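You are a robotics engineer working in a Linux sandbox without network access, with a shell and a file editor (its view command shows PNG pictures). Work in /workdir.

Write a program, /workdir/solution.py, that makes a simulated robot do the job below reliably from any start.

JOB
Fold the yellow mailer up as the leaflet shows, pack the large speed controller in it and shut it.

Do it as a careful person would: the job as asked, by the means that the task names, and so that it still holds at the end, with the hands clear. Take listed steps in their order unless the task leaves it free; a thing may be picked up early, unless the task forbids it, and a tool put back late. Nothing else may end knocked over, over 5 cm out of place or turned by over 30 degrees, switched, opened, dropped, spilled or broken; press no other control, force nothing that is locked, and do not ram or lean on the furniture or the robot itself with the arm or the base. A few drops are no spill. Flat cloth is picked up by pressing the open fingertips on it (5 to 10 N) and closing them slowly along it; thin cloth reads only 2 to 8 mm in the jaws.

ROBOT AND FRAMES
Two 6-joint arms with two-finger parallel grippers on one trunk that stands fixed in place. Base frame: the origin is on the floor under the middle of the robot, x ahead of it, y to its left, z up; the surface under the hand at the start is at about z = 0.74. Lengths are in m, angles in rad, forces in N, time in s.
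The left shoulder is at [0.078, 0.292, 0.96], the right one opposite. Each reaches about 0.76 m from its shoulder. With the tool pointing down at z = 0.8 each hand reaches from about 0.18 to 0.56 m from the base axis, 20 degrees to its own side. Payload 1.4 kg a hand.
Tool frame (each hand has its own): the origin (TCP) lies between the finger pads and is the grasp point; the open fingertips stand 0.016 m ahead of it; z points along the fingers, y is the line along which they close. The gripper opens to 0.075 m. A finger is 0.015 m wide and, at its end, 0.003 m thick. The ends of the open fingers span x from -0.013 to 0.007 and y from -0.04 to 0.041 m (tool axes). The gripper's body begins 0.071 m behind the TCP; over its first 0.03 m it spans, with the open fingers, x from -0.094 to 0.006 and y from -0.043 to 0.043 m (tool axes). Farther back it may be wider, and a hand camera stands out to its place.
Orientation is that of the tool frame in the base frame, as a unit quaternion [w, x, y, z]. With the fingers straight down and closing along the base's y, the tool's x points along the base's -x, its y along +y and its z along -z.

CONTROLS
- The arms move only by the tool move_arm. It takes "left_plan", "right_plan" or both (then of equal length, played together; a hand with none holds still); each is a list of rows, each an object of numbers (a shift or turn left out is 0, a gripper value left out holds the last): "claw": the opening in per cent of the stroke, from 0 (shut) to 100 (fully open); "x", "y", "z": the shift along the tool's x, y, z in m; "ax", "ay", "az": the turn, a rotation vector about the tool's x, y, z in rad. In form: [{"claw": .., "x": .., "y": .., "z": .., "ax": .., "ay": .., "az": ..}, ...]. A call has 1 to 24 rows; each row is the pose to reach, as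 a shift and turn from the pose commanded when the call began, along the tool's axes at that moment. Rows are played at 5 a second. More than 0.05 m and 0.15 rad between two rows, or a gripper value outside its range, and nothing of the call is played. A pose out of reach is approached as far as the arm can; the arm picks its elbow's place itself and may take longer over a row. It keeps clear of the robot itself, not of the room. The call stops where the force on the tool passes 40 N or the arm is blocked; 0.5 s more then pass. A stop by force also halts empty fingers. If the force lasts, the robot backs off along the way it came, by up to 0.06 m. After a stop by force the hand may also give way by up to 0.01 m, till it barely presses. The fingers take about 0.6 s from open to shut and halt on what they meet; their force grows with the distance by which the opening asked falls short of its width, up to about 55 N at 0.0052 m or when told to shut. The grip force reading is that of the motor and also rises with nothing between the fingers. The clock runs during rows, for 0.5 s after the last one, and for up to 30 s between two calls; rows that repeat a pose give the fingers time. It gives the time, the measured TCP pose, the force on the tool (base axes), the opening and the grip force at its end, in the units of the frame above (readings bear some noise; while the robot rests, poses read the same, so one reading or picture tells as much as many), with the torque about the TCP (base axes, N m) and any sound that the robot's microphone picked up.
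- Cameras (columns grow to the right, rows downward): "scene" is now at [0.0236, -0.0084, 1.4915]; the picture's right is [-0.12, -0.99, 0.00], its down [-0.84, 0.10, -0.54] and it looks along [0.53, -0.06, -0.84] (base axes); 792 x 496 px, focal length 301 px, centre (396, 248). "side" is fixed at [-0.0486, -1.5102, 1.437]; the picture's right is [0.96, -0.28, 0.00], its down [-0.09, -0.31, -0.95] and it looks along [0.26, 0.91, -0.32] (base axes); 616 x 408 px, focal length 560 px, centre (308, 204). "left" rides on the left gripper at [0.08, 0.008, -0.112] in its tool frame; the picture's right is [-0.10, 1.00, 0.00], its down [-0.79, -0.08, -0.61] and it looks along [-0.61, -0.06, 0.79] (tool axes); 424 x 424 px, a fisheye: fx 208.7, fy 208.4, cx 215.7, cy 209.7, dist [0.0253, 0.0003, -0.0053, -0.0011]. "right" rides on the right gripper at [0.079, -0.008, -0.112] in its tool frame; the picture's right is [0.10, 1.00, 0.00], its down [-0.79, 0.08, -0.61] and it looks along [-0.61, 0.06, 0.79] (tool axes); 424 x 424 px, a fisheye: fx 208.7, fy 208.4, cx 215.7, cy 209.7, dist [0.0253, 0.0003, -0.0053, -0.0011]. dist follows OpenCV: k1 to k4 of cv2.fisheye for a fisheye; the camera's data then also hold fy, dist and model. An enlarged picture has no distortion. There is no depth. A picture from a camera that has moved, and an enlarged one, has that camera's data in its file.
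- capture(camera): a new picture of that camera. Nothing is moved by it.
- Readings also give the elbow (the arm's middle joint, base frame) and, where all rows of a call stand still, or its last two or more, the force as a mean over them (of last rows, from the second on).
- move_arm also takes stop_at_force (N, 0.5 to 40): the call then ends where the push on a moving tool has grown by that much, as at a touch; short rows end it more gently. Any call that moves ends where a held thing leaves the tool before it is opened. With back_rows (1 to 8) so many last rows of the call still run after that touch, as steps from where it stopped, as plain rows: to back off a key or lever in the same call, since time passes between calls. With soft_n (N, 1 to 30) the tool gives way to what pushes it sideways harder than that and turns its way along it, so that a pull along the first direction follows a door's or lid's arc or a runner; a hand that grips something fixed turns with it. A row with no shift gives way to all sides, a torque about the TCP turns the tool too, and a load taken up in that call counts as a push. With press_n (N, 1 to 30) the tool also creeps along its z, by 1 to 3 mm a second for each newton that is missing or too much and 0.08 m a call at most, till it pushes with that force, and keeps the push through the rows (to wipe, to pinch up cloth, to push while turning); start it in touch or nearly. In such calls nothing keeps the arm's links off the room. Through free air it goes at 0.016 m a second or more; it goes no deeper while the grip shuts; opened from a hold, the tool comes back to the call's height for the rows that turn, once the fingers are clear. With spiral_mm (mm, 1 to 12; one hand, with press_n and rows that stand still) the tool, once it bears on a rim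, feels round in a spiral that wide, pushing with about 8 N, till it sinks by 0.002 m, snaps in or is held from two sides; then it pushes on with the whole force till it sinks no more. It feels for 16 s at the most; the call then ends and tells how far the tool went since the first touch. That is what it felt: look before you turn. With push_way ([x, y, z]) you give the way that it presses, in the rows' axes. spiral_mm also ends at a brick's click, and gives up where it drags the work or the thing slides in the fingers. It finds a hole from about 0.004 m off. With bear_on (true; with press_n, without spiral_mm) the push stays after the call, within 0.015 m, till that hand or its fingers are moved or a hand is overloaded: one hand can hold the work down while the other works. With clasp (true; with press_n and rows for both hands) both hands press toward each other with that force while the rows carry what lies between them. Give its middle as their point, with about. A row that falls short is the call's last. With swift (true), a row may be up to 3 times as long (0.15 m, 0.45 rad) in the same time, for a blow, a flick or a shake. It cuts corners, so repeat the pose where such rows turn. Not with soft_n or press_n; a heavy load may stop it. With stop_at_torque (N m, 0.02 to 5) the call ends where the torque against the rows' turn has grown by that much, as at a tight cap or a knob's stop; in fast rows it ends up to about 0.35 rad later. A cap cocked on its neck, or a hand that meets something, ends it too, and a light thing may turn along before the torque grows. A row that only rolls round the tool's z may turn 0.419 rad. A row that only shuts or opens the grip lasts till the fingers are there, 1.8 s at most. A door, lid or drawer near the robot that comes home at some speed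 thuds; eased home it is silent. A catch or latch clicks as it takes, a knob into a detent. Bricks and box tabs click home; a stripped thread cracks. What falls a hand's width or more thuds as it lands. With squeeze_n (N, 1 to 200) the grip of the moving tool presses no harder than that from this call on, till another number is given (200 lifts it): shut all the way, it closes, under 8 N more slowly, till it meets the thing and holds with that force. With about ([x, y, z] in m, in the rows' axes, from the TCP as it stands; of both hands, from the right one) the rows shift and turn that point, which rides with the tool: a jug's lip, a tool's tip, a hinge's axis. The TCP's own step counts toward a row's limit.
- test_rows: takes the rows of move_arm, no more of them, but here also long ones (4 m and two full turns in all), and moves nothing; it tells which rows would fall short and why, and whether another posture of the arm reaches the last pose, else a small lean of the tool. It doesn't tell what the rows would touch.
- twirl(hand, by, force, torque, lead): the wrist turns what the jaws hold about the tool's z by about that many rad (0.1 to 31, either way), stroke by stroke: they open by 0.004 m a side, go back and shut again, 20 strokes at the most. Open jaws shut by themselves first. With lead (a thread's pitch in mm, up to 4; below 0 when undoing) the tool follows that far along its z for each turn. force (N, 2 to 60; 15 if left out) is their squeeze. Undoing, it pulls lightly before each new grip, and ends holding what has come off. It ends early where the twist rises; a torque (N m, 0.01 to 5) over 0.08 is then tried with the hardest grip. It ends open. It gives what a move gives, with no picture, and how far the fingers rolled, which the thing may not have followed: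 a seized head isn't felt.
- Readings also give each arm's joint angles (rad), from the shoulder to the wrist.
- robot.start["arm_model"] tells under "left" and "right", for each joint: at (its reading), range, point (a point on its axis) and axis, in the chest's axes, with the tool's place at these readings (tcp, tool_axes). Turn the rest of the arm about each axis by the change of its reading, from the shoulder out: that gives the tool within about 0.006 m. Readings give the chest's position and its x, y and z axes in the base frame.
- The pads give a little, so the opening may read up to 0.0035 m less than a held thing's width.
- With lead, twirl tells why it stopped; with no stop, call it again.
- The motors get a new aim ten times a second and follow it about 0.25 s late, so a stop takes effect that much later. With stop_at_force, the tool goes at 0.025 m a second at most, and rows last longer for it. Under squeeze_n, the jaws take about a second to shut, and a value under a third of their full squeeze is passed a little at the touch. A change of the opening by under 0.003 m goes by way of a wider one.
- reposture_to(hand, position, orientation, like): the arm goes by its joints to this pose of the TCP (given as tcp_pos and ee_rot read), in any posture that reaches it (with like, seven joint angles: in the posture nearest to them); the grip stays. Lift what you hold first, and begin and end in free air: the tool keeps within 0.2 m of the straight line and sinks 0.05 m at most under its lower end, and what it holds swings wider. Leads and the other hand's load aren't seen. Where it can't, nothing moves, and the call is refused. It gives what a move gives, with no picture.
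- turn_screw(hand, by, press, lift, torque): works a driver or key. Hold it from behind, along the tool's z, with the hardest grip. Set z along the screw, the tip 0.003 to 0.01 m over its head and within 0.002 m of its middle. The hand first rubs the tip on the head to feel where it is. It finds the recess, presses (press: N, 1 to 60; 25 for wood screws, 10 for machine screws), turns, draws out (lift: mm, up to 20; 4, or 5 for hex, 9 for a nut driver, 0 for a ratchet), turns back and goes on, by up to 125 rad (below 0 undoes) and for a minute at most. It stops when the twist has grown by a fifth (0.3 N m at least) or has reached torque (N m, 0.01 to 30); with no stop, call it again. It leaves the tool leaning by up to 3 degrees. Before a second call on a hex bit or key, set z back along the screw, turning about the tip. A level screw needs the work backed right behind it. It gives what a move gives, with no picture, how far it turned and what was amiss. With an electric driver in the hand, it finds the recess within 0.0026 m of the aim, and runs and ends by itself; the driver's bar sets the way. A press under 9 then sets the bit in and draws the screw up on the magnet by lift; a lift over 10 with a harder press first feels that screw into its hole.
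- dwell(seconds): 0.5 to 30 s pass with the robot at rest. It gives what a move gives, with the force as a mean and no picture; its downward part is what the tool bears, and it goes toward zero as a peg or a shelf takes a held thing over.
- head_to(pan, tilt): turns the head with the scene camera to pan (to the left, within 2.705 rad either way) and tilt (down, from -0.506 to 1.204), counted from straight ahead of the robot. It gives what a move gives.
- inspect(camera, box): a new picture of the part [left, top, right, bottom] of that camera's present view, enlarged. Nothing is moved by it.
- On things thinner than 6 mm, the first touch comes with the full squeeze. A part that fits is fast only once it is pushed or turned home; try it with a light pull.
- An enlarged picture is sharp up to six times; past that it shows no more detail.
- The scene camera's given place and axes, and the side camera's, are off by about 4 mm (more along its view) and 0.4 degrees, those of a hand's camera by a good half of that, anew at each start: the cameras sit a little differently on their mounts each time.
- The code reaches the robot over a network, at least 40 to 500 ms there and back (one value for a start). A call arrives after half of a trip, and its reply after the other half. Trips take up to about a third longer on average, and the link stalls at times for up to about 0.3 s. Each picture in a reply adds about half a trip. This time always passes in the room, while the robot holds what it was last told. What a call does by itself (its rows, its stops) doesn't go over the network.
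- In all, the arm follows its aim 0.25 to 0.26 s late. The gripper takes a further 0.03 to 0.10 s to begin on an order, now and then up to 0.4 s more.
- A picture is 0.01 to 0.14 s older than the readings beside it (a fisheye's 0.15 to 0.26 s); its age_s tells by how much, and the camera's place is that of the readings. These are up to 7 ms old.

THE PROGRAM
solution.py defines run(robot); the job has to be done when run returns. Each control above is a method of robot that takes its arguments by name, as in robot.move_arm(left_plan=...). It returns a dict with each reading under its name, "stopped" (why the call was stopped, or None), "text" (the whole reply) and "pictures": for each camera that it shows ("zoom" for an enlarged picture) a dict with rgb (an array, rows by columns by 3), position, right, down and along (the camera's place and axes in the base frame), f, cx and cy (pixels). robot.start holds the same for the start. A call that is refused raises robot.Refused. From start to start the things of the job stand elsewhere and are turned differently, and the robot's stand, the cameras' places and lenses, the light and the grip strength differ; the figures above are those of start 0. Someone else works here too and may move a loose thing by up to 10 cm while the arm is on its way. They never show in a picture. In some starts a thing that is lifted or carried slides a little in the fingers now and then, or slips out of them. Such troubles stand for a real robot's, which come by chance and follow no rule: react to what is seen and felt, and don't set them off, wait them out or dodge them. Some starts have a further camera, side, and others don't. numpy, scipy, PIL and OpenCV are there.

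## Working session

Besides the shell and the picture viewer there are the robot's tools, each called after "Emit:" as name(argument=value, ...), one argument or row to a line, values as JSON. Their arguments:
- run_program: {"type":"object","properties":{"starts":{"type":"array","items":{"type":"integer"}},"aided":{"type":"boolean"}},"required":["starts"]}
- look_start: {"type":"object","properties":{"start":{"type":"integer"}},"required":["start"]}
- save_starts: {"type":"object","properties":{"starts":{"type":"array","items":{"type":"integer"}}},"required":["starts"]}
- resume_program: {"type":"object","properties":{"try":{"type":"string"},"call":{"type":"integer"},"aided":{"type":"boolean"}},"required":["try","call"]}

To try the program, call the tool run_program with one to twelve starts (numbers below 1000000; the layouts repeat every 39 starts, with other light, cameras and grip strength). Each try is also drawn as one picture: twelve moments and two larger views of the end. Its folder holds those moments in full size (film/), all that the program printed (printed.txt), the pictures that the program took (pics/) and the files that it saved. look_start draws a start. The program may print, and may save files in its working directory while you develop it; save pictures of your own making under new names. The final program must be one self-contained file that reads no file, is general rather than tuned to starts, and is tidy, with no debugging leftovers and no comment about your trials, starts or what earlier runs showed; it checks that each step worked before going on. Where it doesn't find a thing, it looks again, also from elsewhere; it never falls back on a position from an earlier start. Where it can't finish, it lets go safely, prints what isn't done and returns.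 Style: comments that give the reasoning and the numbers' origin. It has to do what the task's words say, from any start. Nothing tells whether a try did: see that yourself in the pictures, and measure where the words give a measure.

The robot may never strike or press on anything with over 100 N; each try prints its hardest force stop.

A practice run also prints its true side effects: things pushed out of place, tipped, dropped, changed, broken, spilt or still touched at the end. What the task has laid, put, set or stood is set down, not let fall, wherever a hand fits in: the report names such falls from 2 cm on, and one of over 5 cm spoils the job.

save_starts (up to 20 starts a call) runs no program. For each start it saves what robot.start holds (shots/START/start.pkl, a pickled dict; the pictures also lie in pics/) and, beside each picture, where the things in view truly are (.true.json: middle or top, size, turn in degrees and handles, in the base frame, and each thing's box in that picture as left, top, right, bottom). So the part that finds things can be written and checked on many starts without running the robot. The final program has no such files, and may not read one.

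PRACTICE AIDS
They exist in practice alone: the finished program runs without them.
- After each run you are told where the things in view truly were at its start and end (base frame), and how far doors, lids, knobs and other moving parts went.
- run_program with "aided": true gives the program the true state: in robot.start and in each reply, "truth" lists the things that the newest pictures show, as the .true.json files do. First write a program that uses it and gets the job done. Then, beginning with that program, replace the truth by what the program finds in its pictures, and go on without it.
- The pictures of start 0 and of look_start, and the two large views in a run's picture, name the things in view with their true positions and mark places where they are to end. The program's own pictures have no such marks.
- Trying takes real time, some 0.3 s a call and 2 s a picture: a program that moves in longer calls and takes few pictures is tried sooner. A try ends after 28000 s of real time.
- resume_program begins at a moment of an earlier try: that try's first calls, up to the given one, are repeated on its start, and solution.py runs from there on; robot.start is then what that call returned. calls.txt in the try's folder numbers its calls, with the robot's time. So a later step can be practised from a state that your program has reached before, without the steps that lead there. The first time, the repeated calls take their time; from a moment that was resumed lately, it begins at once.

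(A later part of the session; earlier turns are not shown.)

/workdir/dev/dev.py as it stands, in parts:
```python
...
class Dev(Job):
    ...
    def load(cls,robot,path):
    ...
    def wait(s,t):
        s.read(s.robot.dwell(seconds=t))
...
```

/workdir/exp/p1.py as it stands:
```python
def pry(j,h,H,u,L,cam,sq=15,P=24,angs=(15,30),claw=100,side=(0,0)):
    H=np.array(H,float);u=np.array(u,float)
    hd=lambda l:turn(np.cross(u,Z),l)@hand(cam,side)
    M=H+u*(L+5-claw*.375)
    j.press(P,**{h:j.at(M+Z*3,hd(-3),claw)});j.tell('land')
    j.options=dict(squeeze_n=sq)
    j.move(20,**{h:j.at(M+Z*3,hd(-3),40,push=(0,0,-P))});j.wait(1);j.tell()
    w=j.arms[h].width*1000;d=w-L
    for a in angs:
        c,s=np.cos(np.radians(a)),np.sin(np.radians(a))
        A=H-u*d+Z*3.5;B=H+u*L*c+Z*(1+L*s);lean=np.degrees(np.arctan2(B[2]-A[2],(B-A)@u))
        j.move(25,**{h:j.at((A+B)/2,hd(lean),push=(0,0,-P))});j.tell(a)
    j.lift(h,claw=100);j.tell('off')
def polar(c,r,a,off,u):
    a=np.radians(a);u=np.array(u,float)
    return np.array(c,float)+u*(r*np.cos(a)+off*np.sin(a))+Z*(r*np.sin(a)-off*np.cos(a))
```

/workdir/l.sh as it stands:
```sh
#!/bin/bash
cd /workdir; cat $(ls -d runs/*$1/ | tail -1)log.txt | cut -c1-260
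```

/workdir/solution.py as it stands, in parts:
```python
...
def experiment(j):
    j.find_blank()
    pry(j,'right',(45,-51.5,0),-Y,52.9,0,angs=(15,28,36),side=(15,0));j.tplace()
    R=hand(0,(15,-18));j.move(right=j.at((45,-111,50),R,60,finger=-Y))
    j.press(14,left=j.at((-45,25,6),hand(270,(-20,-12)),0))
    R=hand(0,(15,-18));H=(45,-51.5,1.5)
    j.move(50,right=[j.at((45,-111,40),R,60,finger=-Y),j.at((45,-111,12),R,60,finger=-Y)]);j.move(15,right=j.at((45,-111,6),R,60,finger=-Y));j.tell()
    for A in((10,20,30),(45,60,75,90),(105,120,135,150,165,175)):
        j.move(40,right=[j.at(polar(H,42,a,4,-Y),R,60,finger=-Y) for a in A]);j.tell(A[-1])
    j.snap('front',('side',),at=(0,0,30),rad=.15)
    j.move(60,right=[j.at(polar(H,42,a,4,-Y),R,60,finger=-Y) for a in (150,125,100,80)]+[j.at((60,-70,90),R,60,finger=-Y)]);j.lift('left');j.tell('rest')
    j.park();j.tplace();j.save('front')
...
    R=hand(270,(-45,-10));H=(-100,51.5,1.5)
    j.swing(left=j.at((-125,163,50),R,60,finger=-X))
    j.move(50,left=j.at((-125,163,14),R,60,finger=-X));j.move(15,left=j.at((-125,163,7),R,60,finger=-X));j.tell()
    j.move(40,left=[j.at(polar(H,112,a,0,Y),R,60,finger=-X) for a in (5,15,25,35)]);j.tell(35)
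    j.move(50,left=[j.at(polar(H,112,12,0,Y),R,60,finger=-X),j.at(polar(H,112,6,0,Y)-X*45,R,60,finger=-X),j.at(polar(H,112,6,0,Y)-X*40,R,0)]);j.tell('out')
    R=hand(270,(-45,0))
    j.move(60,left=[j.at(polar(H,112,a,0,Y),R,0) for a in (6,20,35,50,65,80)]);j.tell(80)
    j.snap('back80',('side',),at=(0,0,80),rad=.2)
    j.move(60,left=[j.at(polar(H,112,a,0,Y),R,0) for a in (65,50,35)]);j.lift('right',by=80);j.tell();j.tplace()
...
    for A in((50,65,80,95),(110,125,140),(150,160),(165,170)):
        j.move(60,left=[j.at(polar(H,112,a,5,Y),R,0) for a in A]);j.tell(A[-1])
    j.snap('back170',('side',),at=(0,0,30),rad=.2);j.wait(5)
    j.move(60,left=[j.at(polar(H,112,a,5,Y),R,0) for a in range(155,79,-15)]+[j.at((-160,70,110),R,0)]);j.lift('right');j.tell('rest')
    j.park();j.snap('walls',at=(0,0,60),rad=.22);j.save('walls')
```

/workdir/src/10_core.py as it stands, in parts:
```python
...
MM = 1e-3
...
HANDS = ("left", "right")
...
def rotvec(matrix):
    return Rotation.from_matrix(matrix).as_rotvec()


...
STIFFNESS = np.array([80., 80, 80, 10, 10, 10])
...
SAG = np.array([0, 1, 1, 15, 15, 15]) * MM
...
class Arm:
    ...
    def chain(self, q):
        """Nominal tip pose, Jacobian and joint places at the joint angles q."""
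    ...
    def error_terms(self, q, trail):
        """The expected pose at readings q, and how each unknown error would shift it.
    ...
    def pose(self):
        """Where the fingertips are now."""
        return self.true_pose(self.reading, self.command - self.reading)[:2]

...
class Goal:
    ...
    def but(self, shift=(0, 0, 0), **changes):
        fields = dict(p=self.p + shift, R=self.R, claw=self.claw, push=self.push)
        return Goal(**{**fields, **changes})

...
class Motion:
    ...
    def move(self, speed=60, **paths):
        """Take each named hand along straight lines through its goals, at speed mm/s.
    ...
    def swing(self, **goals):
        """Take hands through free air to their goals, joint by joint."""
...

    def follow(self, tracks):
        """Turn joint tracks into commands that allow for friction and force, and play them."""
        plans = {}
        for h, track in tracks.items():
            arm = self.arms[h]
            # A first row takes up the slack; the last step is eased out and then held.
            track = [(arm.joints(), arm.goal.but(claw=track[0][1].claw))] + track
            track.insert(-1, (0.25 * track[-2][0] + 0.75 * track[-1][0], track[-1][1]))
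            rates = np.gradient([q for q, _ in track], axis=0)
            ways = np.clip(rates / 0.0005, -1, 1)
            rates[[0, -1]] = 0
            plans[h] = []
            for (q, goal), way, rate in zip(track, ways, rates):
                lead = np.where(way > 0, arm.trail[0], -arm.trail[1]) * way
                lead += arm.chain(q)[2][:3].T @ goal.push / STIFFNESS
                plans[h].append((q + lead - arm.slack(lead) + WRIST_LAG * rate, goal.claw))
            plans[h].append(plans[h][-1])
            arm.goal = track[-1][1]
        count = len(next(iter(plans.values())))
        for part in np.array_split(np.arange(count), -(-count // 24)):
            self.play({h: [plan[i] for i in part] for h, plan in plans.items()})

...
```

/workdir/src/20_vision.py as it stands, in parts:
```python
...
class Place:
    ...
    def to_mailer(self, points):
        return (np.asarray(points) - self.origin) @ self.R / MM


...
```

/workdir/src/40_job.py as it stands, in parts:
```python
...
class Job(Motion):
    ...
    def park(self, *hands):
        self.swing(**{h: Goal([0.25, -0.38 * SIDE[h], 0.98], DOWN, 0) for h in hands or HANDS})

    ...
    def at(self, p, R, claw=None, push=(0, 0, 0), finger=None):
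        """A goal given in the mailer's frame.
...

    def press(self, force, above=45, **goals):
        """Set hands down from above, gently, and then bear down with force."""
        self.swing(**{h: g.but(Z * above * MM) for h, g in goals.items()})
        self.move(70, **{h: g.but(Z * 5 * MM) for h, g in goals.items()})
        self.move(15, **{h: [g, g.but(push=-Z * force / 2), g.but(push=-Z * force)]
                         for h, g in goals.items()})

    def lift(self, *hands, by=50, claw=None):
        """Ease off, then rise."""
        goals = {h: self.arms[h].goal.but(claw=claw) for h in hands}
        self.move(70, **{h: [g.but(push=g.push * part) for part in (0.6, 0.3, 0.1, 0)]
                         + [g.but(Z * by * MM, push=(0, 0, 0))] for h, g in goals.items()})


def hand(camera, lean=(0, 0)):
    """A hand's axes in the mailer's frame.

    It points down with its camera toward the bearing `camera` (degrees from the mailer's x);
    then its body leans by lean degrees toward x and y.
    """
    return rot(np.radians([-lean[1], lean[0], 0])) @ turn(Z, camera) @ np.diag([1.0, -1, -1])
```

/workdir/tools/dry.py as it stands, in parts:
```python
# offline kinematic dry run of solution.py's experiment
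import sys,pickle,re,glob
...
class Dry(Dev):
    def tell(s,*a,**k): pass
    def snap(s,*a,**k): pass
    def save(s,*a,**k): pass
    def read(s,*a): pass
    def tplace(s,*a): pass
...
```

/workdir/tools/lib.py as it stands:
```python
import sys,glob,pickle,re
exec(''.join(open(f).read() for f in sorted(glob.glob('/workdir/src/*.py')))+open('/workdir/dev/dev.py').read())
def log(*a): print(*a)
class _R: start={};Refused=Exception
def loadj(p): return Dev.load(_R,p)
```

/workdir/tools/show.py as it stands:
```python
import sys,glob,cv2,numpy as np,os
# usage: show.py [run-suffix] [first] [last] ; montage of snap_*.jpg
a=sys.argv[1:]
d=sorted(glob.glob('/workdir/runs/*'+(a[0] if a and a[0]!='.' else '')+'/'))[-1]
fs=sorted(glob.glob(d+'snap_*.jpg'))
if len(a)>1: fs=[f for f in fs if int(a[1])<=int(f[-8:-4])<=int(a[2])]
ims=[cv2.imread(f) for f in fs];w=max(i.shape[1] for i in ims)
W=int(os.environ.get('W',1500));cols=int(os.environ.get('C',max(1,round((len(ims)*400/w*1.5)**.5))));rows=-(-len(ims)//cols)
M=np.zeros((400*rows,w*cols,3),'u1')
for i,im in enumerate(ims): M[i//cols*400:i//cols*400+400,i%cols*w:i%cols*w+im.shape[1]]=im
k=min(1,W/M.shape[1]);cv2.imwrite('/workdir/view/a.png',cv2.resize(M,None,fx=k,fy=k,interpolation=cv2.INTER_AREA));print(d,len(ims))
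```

View /workdir/view/a.png

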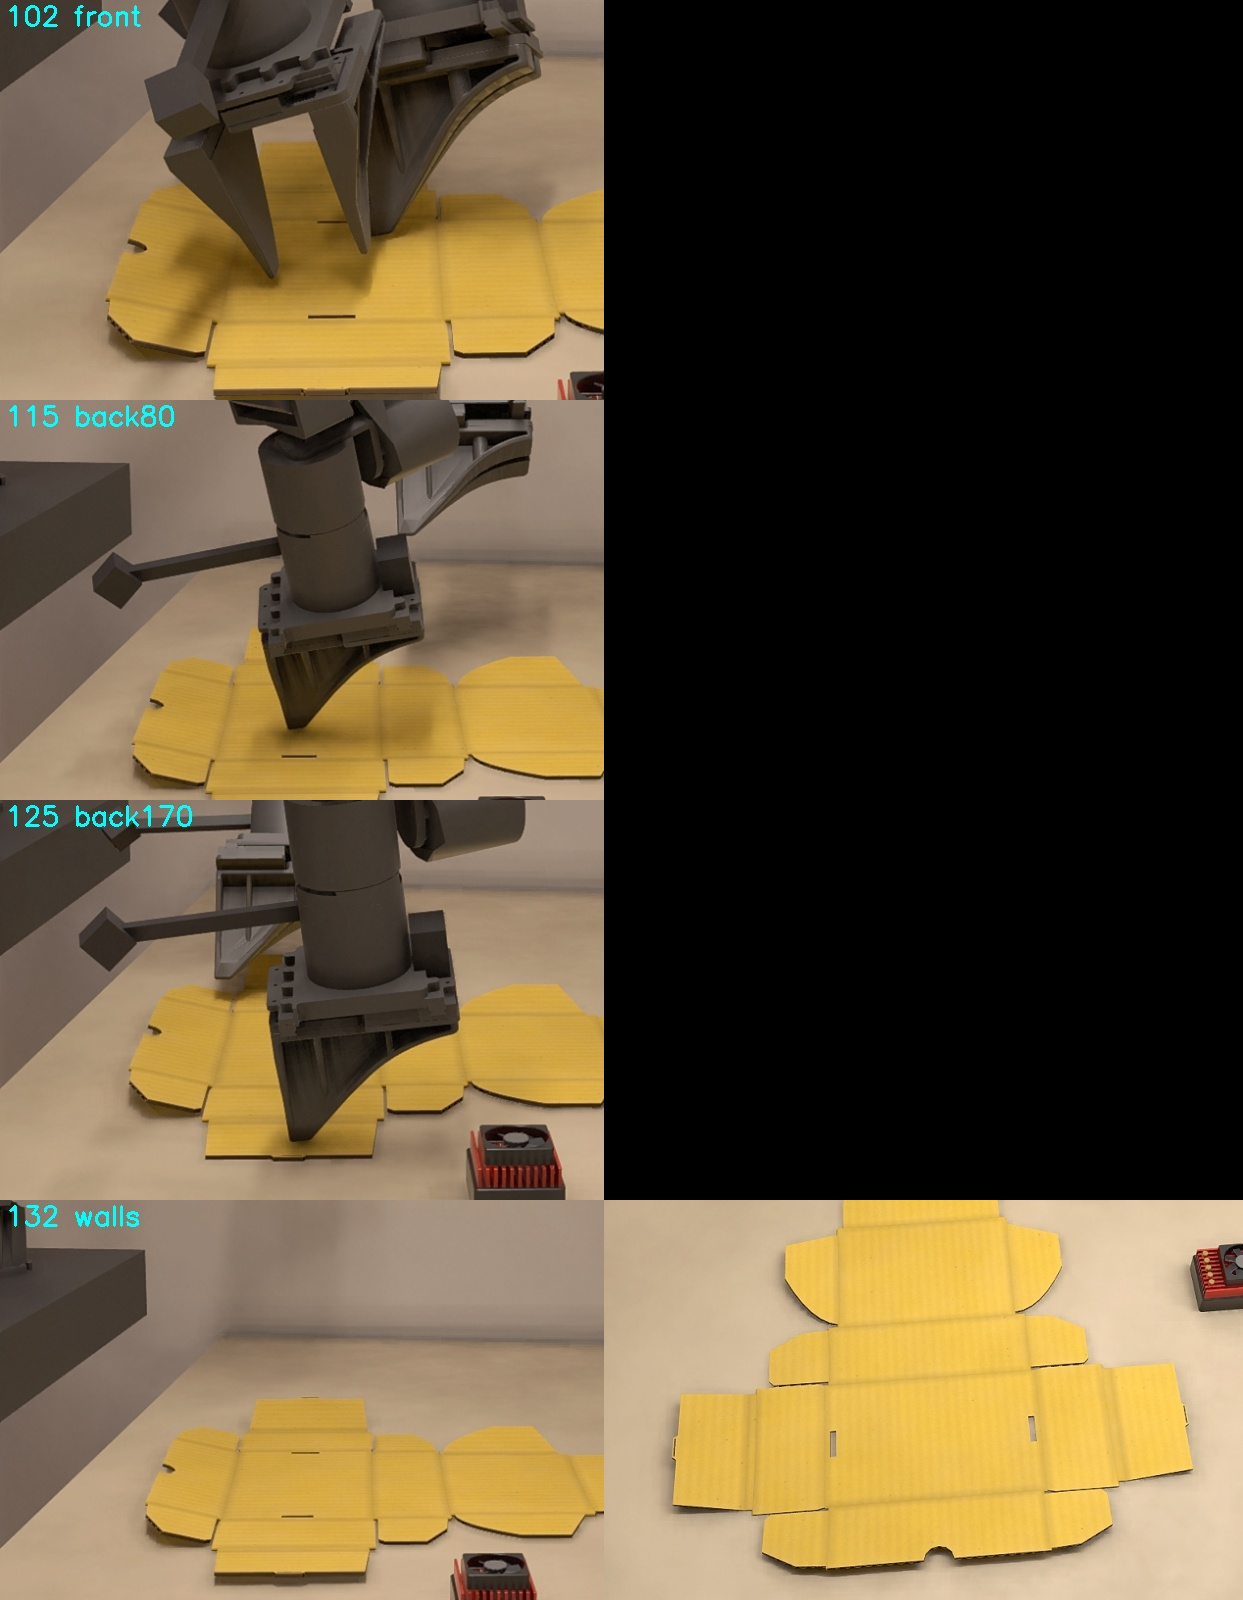

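```bash
cd /workdir; python3 - <<'E'
s=open('src/10_core.py').read()
s=s.replace('''    def follow(self, tracks):''','''    def settle(self, *hands, within=1.2):
        """Repeat the last goals till the tips are within so many mm of them."""
        for _ in range(3):
            arms = [self.arms[h] for h in hands]
            off = {a.name: a.goal for a in arms
                   if np.linalg.norm(a.pose()[0] - a.goal.p) > within * MM}
            if off:
                self.move(**off)

    def follow(self, tracks):''')
open('src/10_core.py','w').write(s)
s=open('src/40_job.py').read()
s=s.replace('''        self.move(70, **{h: g.but(Z * 5 * MM) for h, g in goals.items()})
''','''        self.move(70, **{h: g.but(Z * 6 * MM) for h, g in goals.items()})
        self.settle(*goals, within=within)
''').replace("above=45, **goals","above=45, within=5, **goals")
open('src/40_job.py','w').write(s)
s=open('exp/p1.py').read()
s=s.replace("j.press(P,**","j.press(P,within=1.2,**").replace("j.tell('land')","j.tell('land %s'%M)")
open('exp/p1.py','w').write(s)
open('tools/show.py','w').write('''import sys,glob,cv2,numpy as np,os
# usage: show.py [run-suffix] [first] [last] ; montage of snap_*.jpg
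a=sys.argv[1:]
d=sorted(glob.glob('/workdir/runs/*'+(a[0] if a and a[0]!='.' else '')+'/'))[-1]
fs=sorted(glob.glob(d+'snap_*.jpg'))
if len(a)>1: fs=[f for f in fs if int(a[1])<=int(f[-8:-4])<=int(a[2])]
H=int(os.environ.get('H',270));W=int(os.environ.get('W',1260))
ims=[cv2.imread(f) for f in fs] or [np.zeros((400,10,3),'u1')];ims=[cv2.resize(i,None,fx=H/i.shape[0],fy=H/i.shape[0],interpolation=cv2.INTER_AREA)[:H,:W] for i in ims]
rows=[[]]
for i in ims:
    if sum(k.shape[1] for k in rows[-1])+i.shape[1]>W: rows.append([])
    rows[-1].append(i)
rows=[np.hstack(r) for r in rows];w=max(r.shape[1] for r in rows)
cv2.imwrite('/workdir/view/a.png',np.vstack([np.pad(r,((0,0),(0,w-r.shape[1]),(0,0))) for r in rows]));print(d,len(fs))
''')
E
cat exp/p1.py - <<'E' | ./b.sh
RESUME='024_start28/ck_flat.pkl'
def normal(a,u): return polar((0,0,0),0,a,-1,u)
def experiment(j):
    pry(j,'left',(-96,51.5,0),Y,50,180,angs=(15,30,42),side=(-8,0));j.tplace();j.park('left')
    pry(j,'right',(35,-51.5,0),-Y,52.9,0,angs=(15,28,38),side=(8,0));j.tplace()
    R=hand(0,(15,-18));H=(35,-51.5,1.5)
    j.move(right=j.at((35,-110,50),R,60,finger=-Y));j.save('pried')
    hold=lambda f:j.at((-25,30,6),hand(270,(-20,-10)),0,(-f[0],-f[1],-18))
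    j.press(18,left=hold((0,0)).but(push=(0,0,0)))
    j.move(50,right=[j.at((35,-110,12),R,60,finger=-Y)]);j.move(15,right=j.at((35,-110,5),R,60,finger=-Y));j.settle('right');j.tell()
    def front(a):
        n=normal(a,-Y);f=n*np.interp(a,(13,25,60,100),(0,4,4,2.5))+np.cross(X,n)*-np.interp(a,(30,60),(2.5,0))
        p=polar(H,53,a,1.5,-Y)+R[:,2]*11 if a<72 else polar(H,42,a,np.interp(a,(72,170),(1.5,4)),-Y)
        return j.at(p,R,60,f,finger=-Y),hold(f)
    for A in((13,20,30),(40,50,60),(75,90),(105,120,135),(150,165,175)):
        g=[front(a) for a in A];j.move(30,right=[x[0] for x in g],left=[x[1] for x in g]);j.tell('%d %s'%(A[-1],j.place.to_mailer(g[-1][0].p)))
    j.snap('front',('side',),at=(0,0,30),rad=.15)
    j.move(60,right=[j.at(polar(H,42,a,4,-Y),R,60,finger=-Y) for a in (150,125,100,80)]+[j.at((60,-70,90),R,60,finger=-Y)],left=[hold((0,0))]*5);j.lift('left');j.tell('rest')
    j.park();j.tplace();j.save('front')
    j.press(14,right=j.at((20,-5,6),hand(270,(20,-10)),0),above=70)
    H=(-48,51.5,1.5);RB=lambda a:hand(270,(-45,np.interp(a,(20,70),(-20,0))))
    def back(a,f=1): return j.at(polar(H,163,a,5,Y),RB(a),0,f*normal(a,Y))
    j.swing(left=j.at((-135,215,70),RB(0),0));j.move(left=[j.at((-100,215,25),RB(0),0)]);j.tell()
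    for A in((15,30,45),(60,75,90)):
        j.move(60,left=[back(a) for a in A]);j.snap(A[-1],('side',),at=(0,50,80),rad=.2)
    j.move(60,left=[back(a,0) for a in (75,60,45,35)]);j.lift('right',by=80);j.tell();j.tplace()
    j.press(20,right=j.at((172,0,5),hand(270,(10,-6)),0),above=70);j.save('back1')
    for A in((50,65,80,95),(110,125,140),(150,160),(165,170)):
        j.move(60,left=[back(a,.5) for a in A]);j.tell(A[-1])
    j.snap('back170',('side',),at=(0,0,30),rad=.2);j.wait(5)
    j.move(60,left=[back(a,0) for a in range(155,79,-15)]+[j.at((-160,80,180),RB(90),0)]);j.lift('right');j.tell('rest')
    j.park();j.snap('walls',at=(0,0,60),rad=.22);j.save('walls')
E
python3 tools/dry.py | cut -c1-140
```

```text
BAD keep 46 deck 7 table 78 lim 0.13 (11, 'cam', 'finger') j.press(18,left=hold((0,0)).but(push=(0,0,0)))
BAD keep 50 deck 5 table 31 lim 0.98 (11, 'cam', 'finger') j.move(50,right=[j.at((35,-110,12),R,60,finger=-Y)]);j.move(15,right=j.at((35,-11
BAD keep 8 deck 14 table 30 lim 0.97 (9, 'cam', 'finger') g=[front(a) for a in A];j.move(30,right=[x[0] for x in g],left=[x[1] for x in g]);
BAD keep -3 deck 44 table 33 lim 0.97 (12, 'cam', 'rack') g=[front(a) for a in A];j.move(30,right=[x[0] for x in g],left=[x[1] for x in g]);
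BAD keep -3 deck 47 table 33 lim 0.97 (15, 'cam', 'finger') g=[front(a) for a in A];j.move(30,right=[x[0] for x in g],left=[x[1] for x in g]
BAD keep -12 deck 50 table 33 lim 0.97 (10, 'rack', 'finger') g=[front(a) for a in A];j.move(30,right=[x[0] for x in g],left=[x[1] for x in 
BAD keep -12 deck 55 table 33 lim 0.97 (1, 'rack', 'finger') g=[front(a) for a in A];j.move(30,right=[x[0] for x in g],left=[x[1] for x in g
BAD keep 1 deck 52 table 33 lim 0.97 (1, 'rack', 'finger') j.move(60,right=[j.at(polar(H,42,a,4,-Y),R,60,finger=-Y) for a in (150,125,100,80
BAD keep 212 deck -3 table 78 lim 0.51  j.move(60,left=[back(a,.5) for a in A]);j.tell(A[-1])
BAD keep 221 deck -10 table 51 lim 0.46  j.move(60,left=[back(a,.5) for a in A]);j.tell(A[-1])
BAD keep 190 deck -1 table 61 lim 0.09  j.move(60,left=[back(a,0) for a in range(155,79,-15)]+[j.at((-160,80,180),RB(90),0)]);j.lift('right'
dry done
```

```bash
cd /workdir; python3 - <<'E'
s=open('solution.py').read()
i=s.index('def experiment');h,e=s[:i],s[i:]
e=e.replace("(35,-51.5","(45,-51.5").replace("((35,-110","((45,-110").replace("hand(0,(15,-18))","hand(0,(20,-18))").replace("j.at((-25,30,6),hand(270,(-20,-10))","j.at((-50,30,6),hand(255,(-20,-8))")
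e=e.replace("    for A in((50,65,80,95)","    def back(a,f=1): return j.at(polar((np.interp(a,(60,100),(-95,-62)),51.5,1.5),112,a,5,Y),RB(90),0,f*normal(a,Y))\n    for A in((35,50,65,80,95)").replace("(-160,80,180)","(-160,80,130)").replace("back(a,.5)","back(a,1)")
open('solution.py','w').write(h+e)
E
python3 tools/dry.py | cut -c1-140
```

```text
BAD keep 81 deck 5 table 30 lim 0.83  j.move(50,right=[j.at((45,-110,12),R,60,finger=-Y)]);j.move(15,right=j.at((45,-110,5),R,60,finger=-Y
dry done
```

Emit:
resume_program(
  try="024_start28",
  call=50,
  aided=true,
)

```text
start 28: the program ran to its end; ended at 119 s after 8 calls; force stops 0; side effects: return box left side is still touched; picture: runs/028_start28/film.png
truly, at the start (base frame, m): yellow mailer middle [0.406, 0.127, 0.741], turned -70.0 degrees; large speed controller middle [0.524, -0.156, 0.758], turned 98.0 degrees; yellow mailer inside top [0.41, 0.128, 0.743], turned -70.0 degrees; blue plug middle [0.372, -0.531, 0.746], turned -180.0 degrees; orange plug middle [0.317, -0.531, 0.746], turned -180.0 degrees; blue lead middle [0.375, -0.415, 0.743]; orange lead middle [0.32, -0.415, 0.743]; red plug middle [0.262, -0.529, 0.746], turned -180.0 degrees; red lead middle [0.265, -0.415, 0.743]; yellow mailer left front ear middle [0.299, 0.197, 0.741], turned to -0.0 degrees (shut 90.0, open 0.0); yellow mailer left outer wall middle [0.369, 0.23, 0.741], turned to -0.0 degrees (shut 90.0, open 0.0); yellow mailer front wall middle [0.333, 0.1, 0.741], turned to 0.0 degrees (shut 90.0, open 0.0); blue plug middle [0.372, -0.298, 0.746], turned 0.0 degrees; yellow mailer left wall top middle [0.359, 0.258, 0.741], turned to -0.0 degrees (shut 90.0, open 0.0); orange plug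 middle [0.317, -0.298, 0.746], turned 0.0 degrees; yellow mailer left inner wall middle [0.349, 0.285, 0.741], turned to -0.0 degrees (shut 90.0, open 0.0)
truly, at the end (base frame, m): yellow mailer middle [0.361, 0.084, 0.742], turned -95.0 degrees; large speed controller middle [0.524, -0.156, 0.758], turned 98.0 degrees; yellow mailer inside top [0.365, 0.083, 0.743], turned -95.0 degrees; yellow mailer left back ear middle [0.446, 0.179, 0.742], turned to 0.7 degrees (shut 90.0, open 0.0); yellow mailer left outer wall middle [0.371, 0.193, 0.741], turned to -0.0 degrees (shut 90.0, open 0.0); yellow mailer left wall top middle [0.373, 0.223, 0.742], turned to 0.3 degrees (shut 90.0, open 0.0); yellow mailer left inner wall middle [0.376, 0.252, 0.742], turned to 0.0 degrees (shut 90.0, open 0.0); yellow mailer back wall middle [0.439, 0.077, 0.742], turned to 0.1 degrees (shut 90.0, open 0.0); yellow mailer left lid wing middle [0.524, 0.161, 0.742], turned to 0.1 degrees (shut 90.0, open 0.0); yellow mailer left front ear middle [0.294, 0.192, 0.742], turned to 0.2 degrees (shut 90.0, open 0.0); yellow mailer lid middle [0.515, 0.07, 0.742], turned to 0.1 degrees (shut 90.0, open 0.0); yellow mailer front wall middle [0.284, 0.09, 0.742], turned to 0.1 degrees (shut 90.0, open 0.0); yellow mailer right back ear middle [0.428, -0.025, 0.742], turned to 0.1 degrees (shut 90.0, open 0.0); yellow mailer tuck flap middle [0.587, 0.064, 0.742], turned to 0.0 degrees (shut 90.0, open 0.0); yellow mailer right outer wall middle [0.351, -0.026, 0.742], turned to -0.0 degrees (shut 90.0, open 0.0); yellow mailer right lid wing middle [0.508, -0.021, 0.742], turned to 0.0 degrees (shut 90.0, open 0.0)
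truly, parts that move: yellow mailer left front ear turns from 90 (shut) to 0 (open) degrees: -0 at the start, -0 to 0.2 on the way, 0.2 at the end; yellow mailer left outer wall turns from 90 (shut) to 0 (open) degrees: -0 at the start, -0 to 0.2 on the way, -0 at the end; yellow mailer front wall turns from 90 (shut) to 0 (open) degrees: 0 at the start, 0 to 0.1 on the way, 0.1 at the end; yellow mailer left wall top turns from 90 (shut) to 0 (open) degrees: -0 at the start, -0 to 0.3 on the way, 0.3 at the end; yellow mailer left inner wall turns from 90 (shut) to 0 (open) degrees: -0 at the start, -0 to -0 on the way, 0 at the end; yellow mailer right outer wall turns from 90 (shut) to 0 (open) degrees: 0 at the start, 0 to 0 on the way, -0 at the end; yellow mailer right wall top turns from 90 (shut) to 0 (open) degrees: 0 at the start, 0 to 0.3 on the way, 0.3 at the end; yellow mailer right inner wall turns from 90 (shut) to 0 (open) degrees: 0 at the start, 0 to 0 on the way, -0 at the end
~^^^^^^^^^^^^^^^^^^^^^^^^^^^^^^^^^^^^^^^^^^^^^^^^^^^^^^^^^^^
  File "solution.py", line 309, in play
    raise Failed(reply["stopped"] or "a hand fell short")
<run_path>.Failed: stopped in row 7 (left hand): the arm was blocked (hand on something outside); the commanded pose is now the measured one
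```

```bash
cd /workdir; ./l.sh | sed 's/ [lr][IT]=[-0-9.]*//g'; python3 tools/show.py
```

```text
53 land [-96.  69.   0.] L[-93.3,73.7,4.6]f[0,-1,22]w75 m[-2,1,2] -0 t0 lid=0.6 lw=-0.5
55  L[-94.4,73.2,2.7]f[2,0,25]w58 m[-4,3,2] -1 t0 
56 15 L[-94.9,59.3,6.1]f[2,3,21]w32 m[-5,3,2] -1 t0 lbe=0.7
57 30 L[-93.6,56.3,9.2]f[2,5,19]w29 m[-5,3,2] -1 t0 lbe=0.7
  !! 58 ['stops so far: 1', 'stopped in row 7 (left hand): the arm was blocked (hand on something outside); the commanded pose is now the measured one']
Traceback (most recent call last):
  File "solution.py", line 729, in run
    try: experiment(j)
         ~~~~~~~~~~^^^
  File "solution.py", line 752, in experiment
    pry(j,'left',(-96,51.5,0),Y,50,180,angs=(15,30,42),side=(-8,0));j.tplace();j.park('left')
    ~~~^^^^^^^^^^^^^^^^^^^^^^^^^^^^^^^^^^^^^^^^^^^^^^^^^^^^^^^^^^^^
  File "solution.py", line 744, in pry
    j.move(25,**{h:j.at((A+B)/2,hd(lean),push=(0,0,-P))});j.tell(a)
    ~~~~~~^^^^^^^^^^^^^^^^^^^^^^^^^^^^^^^^^^^^^^^^^^^^^^^
  File "solution.py", line 238, in move
    self.follow(tracks)
    ~~~~~~~~~~~^^^^^^^^
  File "solution.py", line 724, in follow
    super().follow(tracks,*a,**k)
    ~~~~~~~~~~~~~~^^^^^^^^^^^^^^^
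  File "solution.py", line 281, in follow
    self.play({h: [plan[i] for i in part] for h, plan in plans.items()})
    ~~~~~~~~~^^^^^^^^^^^^^^^^^^^^^^^^^^^^^^^^^^^^^^^^^^^^^^^^^^^^^^^^^^^
  File "solution.py", line 309, in play
    raise Failed(reply["stopped"] or "a hand fell short")
<run_path>.Failed: stopped in row 7 (left hand): the arm was blocked (hand on something outside); the commanded pose is now the measured one

/workdir/runs/028_start28/ 0
```

View /workdir/view/a.png

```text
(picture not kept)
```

```bash
cd /workdir; python3 - <<'E'
exec(open('tools/lib.py').read())
j=loadj('024_start28/ck_flat.pkl')
for r in pickle.load(open('runs/028_start28/rec.pkl','rb')):
    print(r['n'],r['h'],r['err']@j.place.R*1000,np.round((r['command']-r['reading'])*1000))
mx=[]
for f in sorted(glob.glob('runs/*/rec.pkl')):
    try: R=pickle.load(open(f,'rb'))
    except Exception: continue
    for r in R:
        if not isinstance(r,dict) or 'command' not in r: continue
        a=j.arms[r['h']];p,Q=a.chain(r['command'])[:2];p2,Q2=a.chain(r['reading'])[:2]
        mx.append((np.linalg.norm(p-p2),np.linalg.norm(rotvec(Q@Q2.T)),f[5:8],r['n'],np.round((r['command']-r['reading'])*1000)))
for m in sorted(mx,key=lambda m:-m[0])[:5]: print(m)
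for m in sorted(mx,key=lambda m:-np.abs(m[4]).max())[:3]: print(m)
E
```

```text
51 left [1.6 1.8 0.7] [  6.  25. -22. -19. -15. -20.]
52 left [0.8 0.2 0. ] [  1.  27.   8. -18.   5.   3.]
53 left [2.7 4.7 1.6] [ -1. 117.  59.   2. -33.  -6.]
54 left [ 2.   4.4 -0.2] [ -5. 132.  69.  19. -16. -17.]
56 left [  1.1 -12.1  -2.7] [  4.  93.  70.  78. -27.  27.]
57 left [  2.4 -12.6  -5.6] [  5.  88.  83. 187. -41.  59.]
(np.float64(0.13281653036065108), np.float64(0.4115286240682191), '020', 46, array([-19.,  86.,  86., 222., 147., -54.]))
(np.float64(0.13255680845563925), np.float64(0.40285972650129215), '020', 45, array([-19.,  96.,  83., 201., 154., -78.]))
(np.float64(0.12474169740387264), np.float64(0.32181195683180736), '024', 73, array([ -4., 150.,  88.,  83.,  -3., -16.]))
(np.float64(0.12407419007366285), np.float64(0.37560259444571575), '014', 42, array([ 16., 125.,  59., 147., 223., -70.]))
(np.float64(0.12069453314574766), np.float64(0.3656256161687994), '028', 57, array([  5.,  88.,  83., 187., -41.,  59.]))
(np.float64(0.11892341594822645), np.float64(0.35353444523739447), '014', 40, array([ -7., 119.,  57.,  78., 271., -64.]))
(np.float64(0.07342335348244308), np.float64(0.15481614665163562), '024', 58, array([  12.,  109.,   21., -255.,  -29.,   66.]))
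(np.float64(0.10002998307167414), np.float64(0.33627354835809686), '014', 42, array([ -34.,   -9.,  -64., -244.,  104.,  -23.]))
```

```bash
cd /workdir; python3 - <<'E'
s=open('solution.py').read()
i=s.index("RESUME='024");open('exp/e3.py','w').write(s[i:])
s=open('src/10_core.py').read()
s=s.replace('''                lead += arm.chain(q)[2][:3].T @ goal.push / STIFFNESS
''','''                J = arm.chain(q)[2]
                load = J[:3].T @ goal.push / STIFFNESS
                # The robot counts as blocked when some 0.14 m or 0.45 rad off its command.
                lead += load / max(1, np.linalg.norm(J[:3] @ load) / 0.105,
                                   np.linalg.norm(J[3:] @ load) / 0.33)
''')
open('src/10_core.py','w').write(s)
E
cat exp/p1.py - <<'E' | ./b.sh
RESUME='024_start28/ck_flat.pkl'
def experiment(j):
  for h,M,R in(('left',(-96,69,3),hand(185,(0,3))),('right',(45,-72,3),hand(0,(0,-3)))):
    g=j.at(M,R,100)
    j.swing(**{h:g.but(Z*.045)});j.move(70,**{h:g.but(Z*.006)});j.settle(h);j.snap('above',('side',),at=np.array(M)+(0,np.sign(M[1])*37,0),rad=.04)
    j.move(15,**{h:g});j.tell('down')
    j.move(15,**{h:g.but(-Z*.003)});j.tell('down')
    for P in(4,10,24): j.move(**{h:g.but(push=-Z*P)});j.tell(P)
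    j.snap('pressed',('side',),at=np.array(M)+(0,np.sign(M[1])*37,0),rad=.04)
    j.lift(h);j.park(h)
E
```

```text
(no output)
```

Emit:
resume_program(
  try="024_start28",
  call=50,
  aided=true,
)

```text
start 28: the program ran to its end; ended at 145 s after 26 calls; force stops 0; side effects: none; picture: runs/029_start28/film.png
truly, at the start (base frame, m): yellow mailer middle [0.406, 0.127, 0.741], turned -70.0 degrees; large speed controller middle [0.524, -0.156, 0.758], turned 98.0 degrees; yellow mailer inside top [0.41, 0.128, 0.743], turned -70.0 degrees; blue plug middle [0.372, -0.531, 0.746], turned -180.0 degrees; orange plug middle [0.317, -0.531, 0.746], turned -180.0 degrees; blue lead middle [0.375, -0.415, 0.743]; orange lead middle [0.32, -0.415, 0.743]; red plug middle [0.262, -0.529, 0.746], turned -180.0 degrees; red lead middle [0.265, -0.415, 0.743]; yellow mailer left front ear middle [0.299, 0.197, 0.741], turned to -0.0 degrees (shut 90.0, open 0.0); yellow mailer left outer wall middle [0.369, 0.23, 0.741], turned to -0.0 degrees (shut 90.0, open 0.0); yellow mailer front wall middle [0.333, 0.1, 0.741], turned to 0.0 degrees (shut 90.0, open 0.0); blue plug middle [0.372, -0.298, 0.746], turned 0.0 degrees; yellow mailer left wall top middle [0.359, 0.258, 0.741], turned to -0.0 degrees (shut 90.0, open 0.0); orange plug middle [0.317, -0.298, 0.746], turned 0.0 degrees; yellow mailer left inner wall middle [0.349, 0.285, 0.741], turned to -0.0 degrees (shut 90.0, open 0.0)
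truly, at the end (base frame, m): yellow mailer middle [0.359, 0.082, 0.742], turned -94.0 degrees; large speed controller middle [0.524, -0.156, 0.758], turned 98.0 degrees; yellow mailer inside top [0.363, 0.082, 0.743], turned -94.0 degrees; red lead middle [0.265, -0.415, 0.743]; red plug middle [0.262, -0.301, 0.746], turned 0.0 degrees; orange lead middle [0.32, -0.415, 0.743]; orange plug middle [0.317, -0.298, 0.746], turned 0.0 degrees; blue lead middle [0.375, -0.415, 0.743]; blue plug middle [0.372, -0.298, 0.746], turned 0.0 degrees; red plug middle [0.262, -0.529, 0.746], turned -180.0 degrees; orange plug middle [0.317, -0.531, 0.746], turned -180.0 degrees; yellow mailer left inner wall middle [0.371, 0.251, 0.742], turned to 0.0 degrees (shut 90.0, open 0.0); blue plug middle [0.372, -0.531, 0.746], turned -180.0 degrees; yellow mailer left front ear middle [0.289, 0.19, 0.742], turned to 0.1 degrees (shut 90.0, open 0.0); yellow mailer left wall top middle [0.369, 0.222, 0.742], turned to 0.2 degrees (shut 90.0, open 0.0); yellow mailer left outer wall middle [0.366, 0.192, 0.742], turned to -0.0 degrees (shut 90.0, open 0.0)
truly, parts that move: yellow mailer left front ear turns from 90 (shut) to 0 (open) degrees: -0 at the start, -0 to 0.1 on the way, 0.1 at the end; yellow mailer left outer wall turns from 90 (shut) to 0 (open) degrees: -0 at the start, -0 to -0 on the way, -0 at the end; yellow mailer front wall turns from 90 (shut) to 0 (open) degrees: 0 at the start, -1 to 0.1 on the way, -0.6 at the end; yellow mailer left wall top turns from 90 (shut) to 0 (open) degrees: -0 at the start, -0 to 0.2 on the way, 0.2 at the end; yellow mailer left inner wall turns from 90 (shut) to 0 (open) degrees: -0 at the start, -0 to -0 on the way, 0 at the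 end; yellow mailer left back ear turns from 90 (shut) to 0 (open) degrees: 0.2 at the start, 0.2 to 0.2 on the way, 0.2 at the end; yellow mailer left lid wing turns from 90 (shut) to 0 (open) degrees: 0.1 at the start, 0.1 to 0.1 on the way, 0.1 at the end; yellow mailer back wall turns from 90 (shut) to 0 (open) degrees: 0 at the start, 0 to 0.1 on the way, 0.1 at the end
```

```bash
cd /workdir; ./l.sh | sed 's/ [lr][IT]=[-0-9.]*//g'; H=200 python3 tools/show.py
```

```text
54 snap above L[-96.1,68.3,8.2]f[0,0,1]w75 m[-2,1,2] -0 t0 
55 down L[-94.9,69.6,3.6]f[0,2,4]w74 m[-2,1,2] -0 t0 
56 down L[-96.1,69.8,3.8]f[-1,-5,5]w75 m[-2,1,2] -0 t0 
57 4 L[-96.1,69.8,3.9]f[-1,-5,4]w75 m[-2,1,2] -0 t0 
58 10 L[-96.1,70.7,3.7]f[2,1,13]w75 m[-2,1,2] -0 t0 
59 24 L[-94.6,71.0,3.5]f[-1,-4,26]w74 m[-2,1,2] -0 t0 
60 snap pressed L[-94.6,71.0,3.5]f[-1,-4,26]w74 m[-2,1,2] -0 t0 
68 snap above R[46.9,-72.7,9.7]f[1,-1,2]w75 m[-2,1,2] -0 t0 
69 down R[40.9,-70.5,6.3]f[-1,0,7]w75 m[-2,1,2] -0 t0 
70 down R[40.2,-70.8,6.3]f[-1,0,7]w75 m[-2,1,2] -0 t0 
71 4 R[39.5,-71.4,6.5]f[-3,0,9]w75 m[-2,1,2] -0 t0 
72 10 R[38.4,-72.3,6.6]f[-2,0,13]w75 m[-2,1,2] -0 t0 
73 24 R[38.7,-73.8,3.7]f[-3,2,27]w75 m[-2,1,2] -0 t0 F=-1.0
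74 snap pressed R[38.7,-73.8,3.7]f[-3,2,27]w75 m[-2,1,2] -0 t0 F=-1.0
/workdir/runs/029_start28/ 4
```

View /workdir/view/a.png

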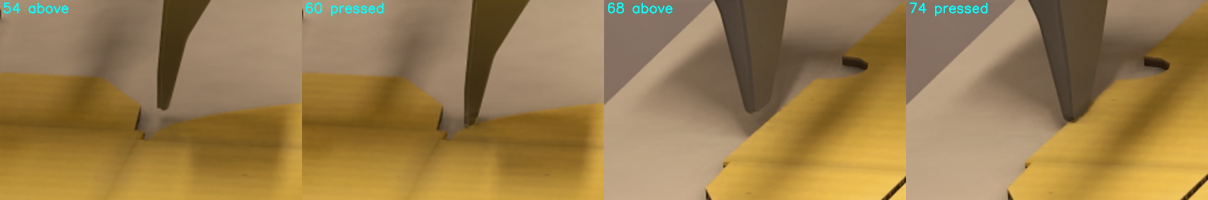

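```bash
cd /workdir; python3 - <<'E'
exec(open('tools/lib.py').read())
j=loadj('024_start28/ck_flat.pkl')
for r in pickle.load(open('runs/029_start28/rec.pkl','rb')):
    if 62<r['n']<71: print(r['n'],r['h'][0],r['err']@j.place.R*1000,'want',np.round((r['track'][-1]-r['before'])*1000),'err',np.round((r['joints']-r['track'][-1])*1000),'trail',np.round((r['command']-r['reading'])*1000))
import collections
D=collections.defaultdict(list)
for f in sorted(glob.glob('runs/0[12]*28/rec.pkl')):
    for r in pickle.load(open(f,'rb')):
        if 'push' not in r or np.any(r['push']) or len(r['track'])<2: continue
        a=j.arms[r['h']]
        if a.chain(r['reading'])[0][2]<0.785: continue
        rate=r['track'][-1]-r['track'][-2]
        for k in range(6):
            if abs(rate[k])>.001: D[r['h'],k,int(np.sign(rate[k]))].append(((r['joints']-r['track'][-1])[k],(r['command']-r['reading'])[k]))
for h in HANDS:
  for s in(1,-1): print(h,s,' | '.join('e%.0f±%.0f t%.0f±%.0f'%tuple(1000*x for x in (np.median(np.array(D[h,k,s])[:,0]),np.std(np.array(D[h,k,s])[:,0]),np.median(np.array(D[h,k,s])[:,1]),np.std(np.array(D[h,k,s])[:,1]))) for k in range(6)))
E
```

```text
63 r [-2.3 -0.2  0.9] want [1468.  912. -426. -534.   39.  -28.] err [  2.  -7.   6. -12.  -2.  -0.] trail [  4.  29. -28. -15.   6.  -3.]
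64 r [-3.3 -0.9  1.7] want [  -1.   81.   34. -102.    2.    1.] err [  3. -10.   8. -15.  -4.   5.] trail [ -0.  32.   8. -13.   3.  -1.]
65 r [ 1.4 -1.1  2.4] want [-3. 10. -8. 15.  4. -5.] err [ 0. -6.  1. 10. -2. -3.] trail [ -6.  28. -23.  15.  22. -14.]
66 r [-5.   2.3  1.7] want [ -0.   6.  -1. -10.   2.   3.] err [  0.  -4.  -4. -13.   3.   4.] trail [ -1.  26. -12. -15.  17.  13.]
67 r [ 1.9 -0.7  0.7] want [-0.  3.  4. 13. -3. -4.] err [ 1. -3.  4.  5.  2. -3.] trail [ -2.  25.  11.  20. -21. -14.]
69 r [-4.1  1.5  3.3] want [ -1.  15.   0. -21.  -2.   3.] err [ 0. -8. -2. -7.  0.  3.] trail [  0.  30.  17. -20.   0.  -2.]
70 r [-4.8  1.2  6.3] want [-0. 15.  4. -1. -0. -3.] err [  2. -14.  -4.  -1.  -0.   1.] trail [ -1.  36.  19. -12.  -3. -18.]
left 1 e1±1 t6±1 | e-2±3 t25±3 | e6±4 t9±4 | e6±4 t19±4 | e1±1 t19±1 | e2±2 t14±2
left -1 e1±4 t-7±3 | e3±6 t-29±6 | e-3±4 t-18±4 | e-11±4 t-16±4 | e-2±2 t-18±1 | e1±2 t-17±3
right 1 e-1±2 t7±2 | e-4±5 t27±5 | e1±3 t14±3 | e8±6 t17±6 | e0±6 t18±5 | e5±3 t12±3
right -1 e0±2 t-6±2 | e7±10 t-32±9 | e1±6 t-23±6 | e-13±6 t-15±5 | e-1±3 t-19±4 | e-5±2 t-13±2
```

```bash
cd /workdir; cat > tools/trail.py <<'E'
exec(open('tools/lib.py').read())
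import matplotlib; matplotlib.use('Agg')
E
python3 -c "import matplotlib" 2>&1 | tail -1
python3 - <<'E'
exec(open('/workdir/tools/lib.py').read())
j=loadj('024_start28/ck_flat.pkl')
rows=[]
for f in sorted(glob.glob('/workdir/runs/0[012]*28/rec.pkl')):
    for r in pickle.load(open(f,'rb')):
        if 'push' not in r or np.any(r['push']): continue
        a=j.arms[r['h']]
        if a.chain(r['reading'])[0][2]<0.752: continue
        t=np.vstack([r['before'],r['track']]);rate=t[-1]-t[-2]
        p,R,terms,J=a.error_terms(r['reading'],np.zeros(6));w=np.sum(terms[:,-18:-12]*J,0)/np.sum(J*J,0)/(SAG*.5+1e-12)
        rows.append((r['h']=='left',rate,w,r['command']-r['reading'],r['joints']-r['before']))
im=np.full((520,1260,3),255,'u1')
for k in range(6):
  for row,(sel,sc) in enumerate(((2,[1,10,10,1.6,1,.5][k]),(1,.06))):
    ox,oy=k*210+105,130+row*260
    cv2.line(im,(ox-100,oy),(ox+100,oy),(0,0,0));cv2.line(im,(ox,oy-120),(ox,oy+120),(0,0,0))
    for v in(-20,20): cv2.line(im,(ox-100,oy-int(v*2.5)),(ox+100,oy-int(v*2.5)),(200,200,200))
    for r in rows:
        if abs(r[1][k])>.0008 and abs(r[4][k])>.003: cv2.circle(im,(int(ox+100*np.clip(r[sel][k]/sc,-1,1)),int(oy-r[3][k]*2500)),2,(255,0,0) if r[0] else (0,0,255),-1)
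cv2.imwrite('/workdir/view/a.png',im);print(len(rows))
E
rm tools/trail.py
```

```text
ModuleNotFoundError: No module named 'matplotlib'
162
```

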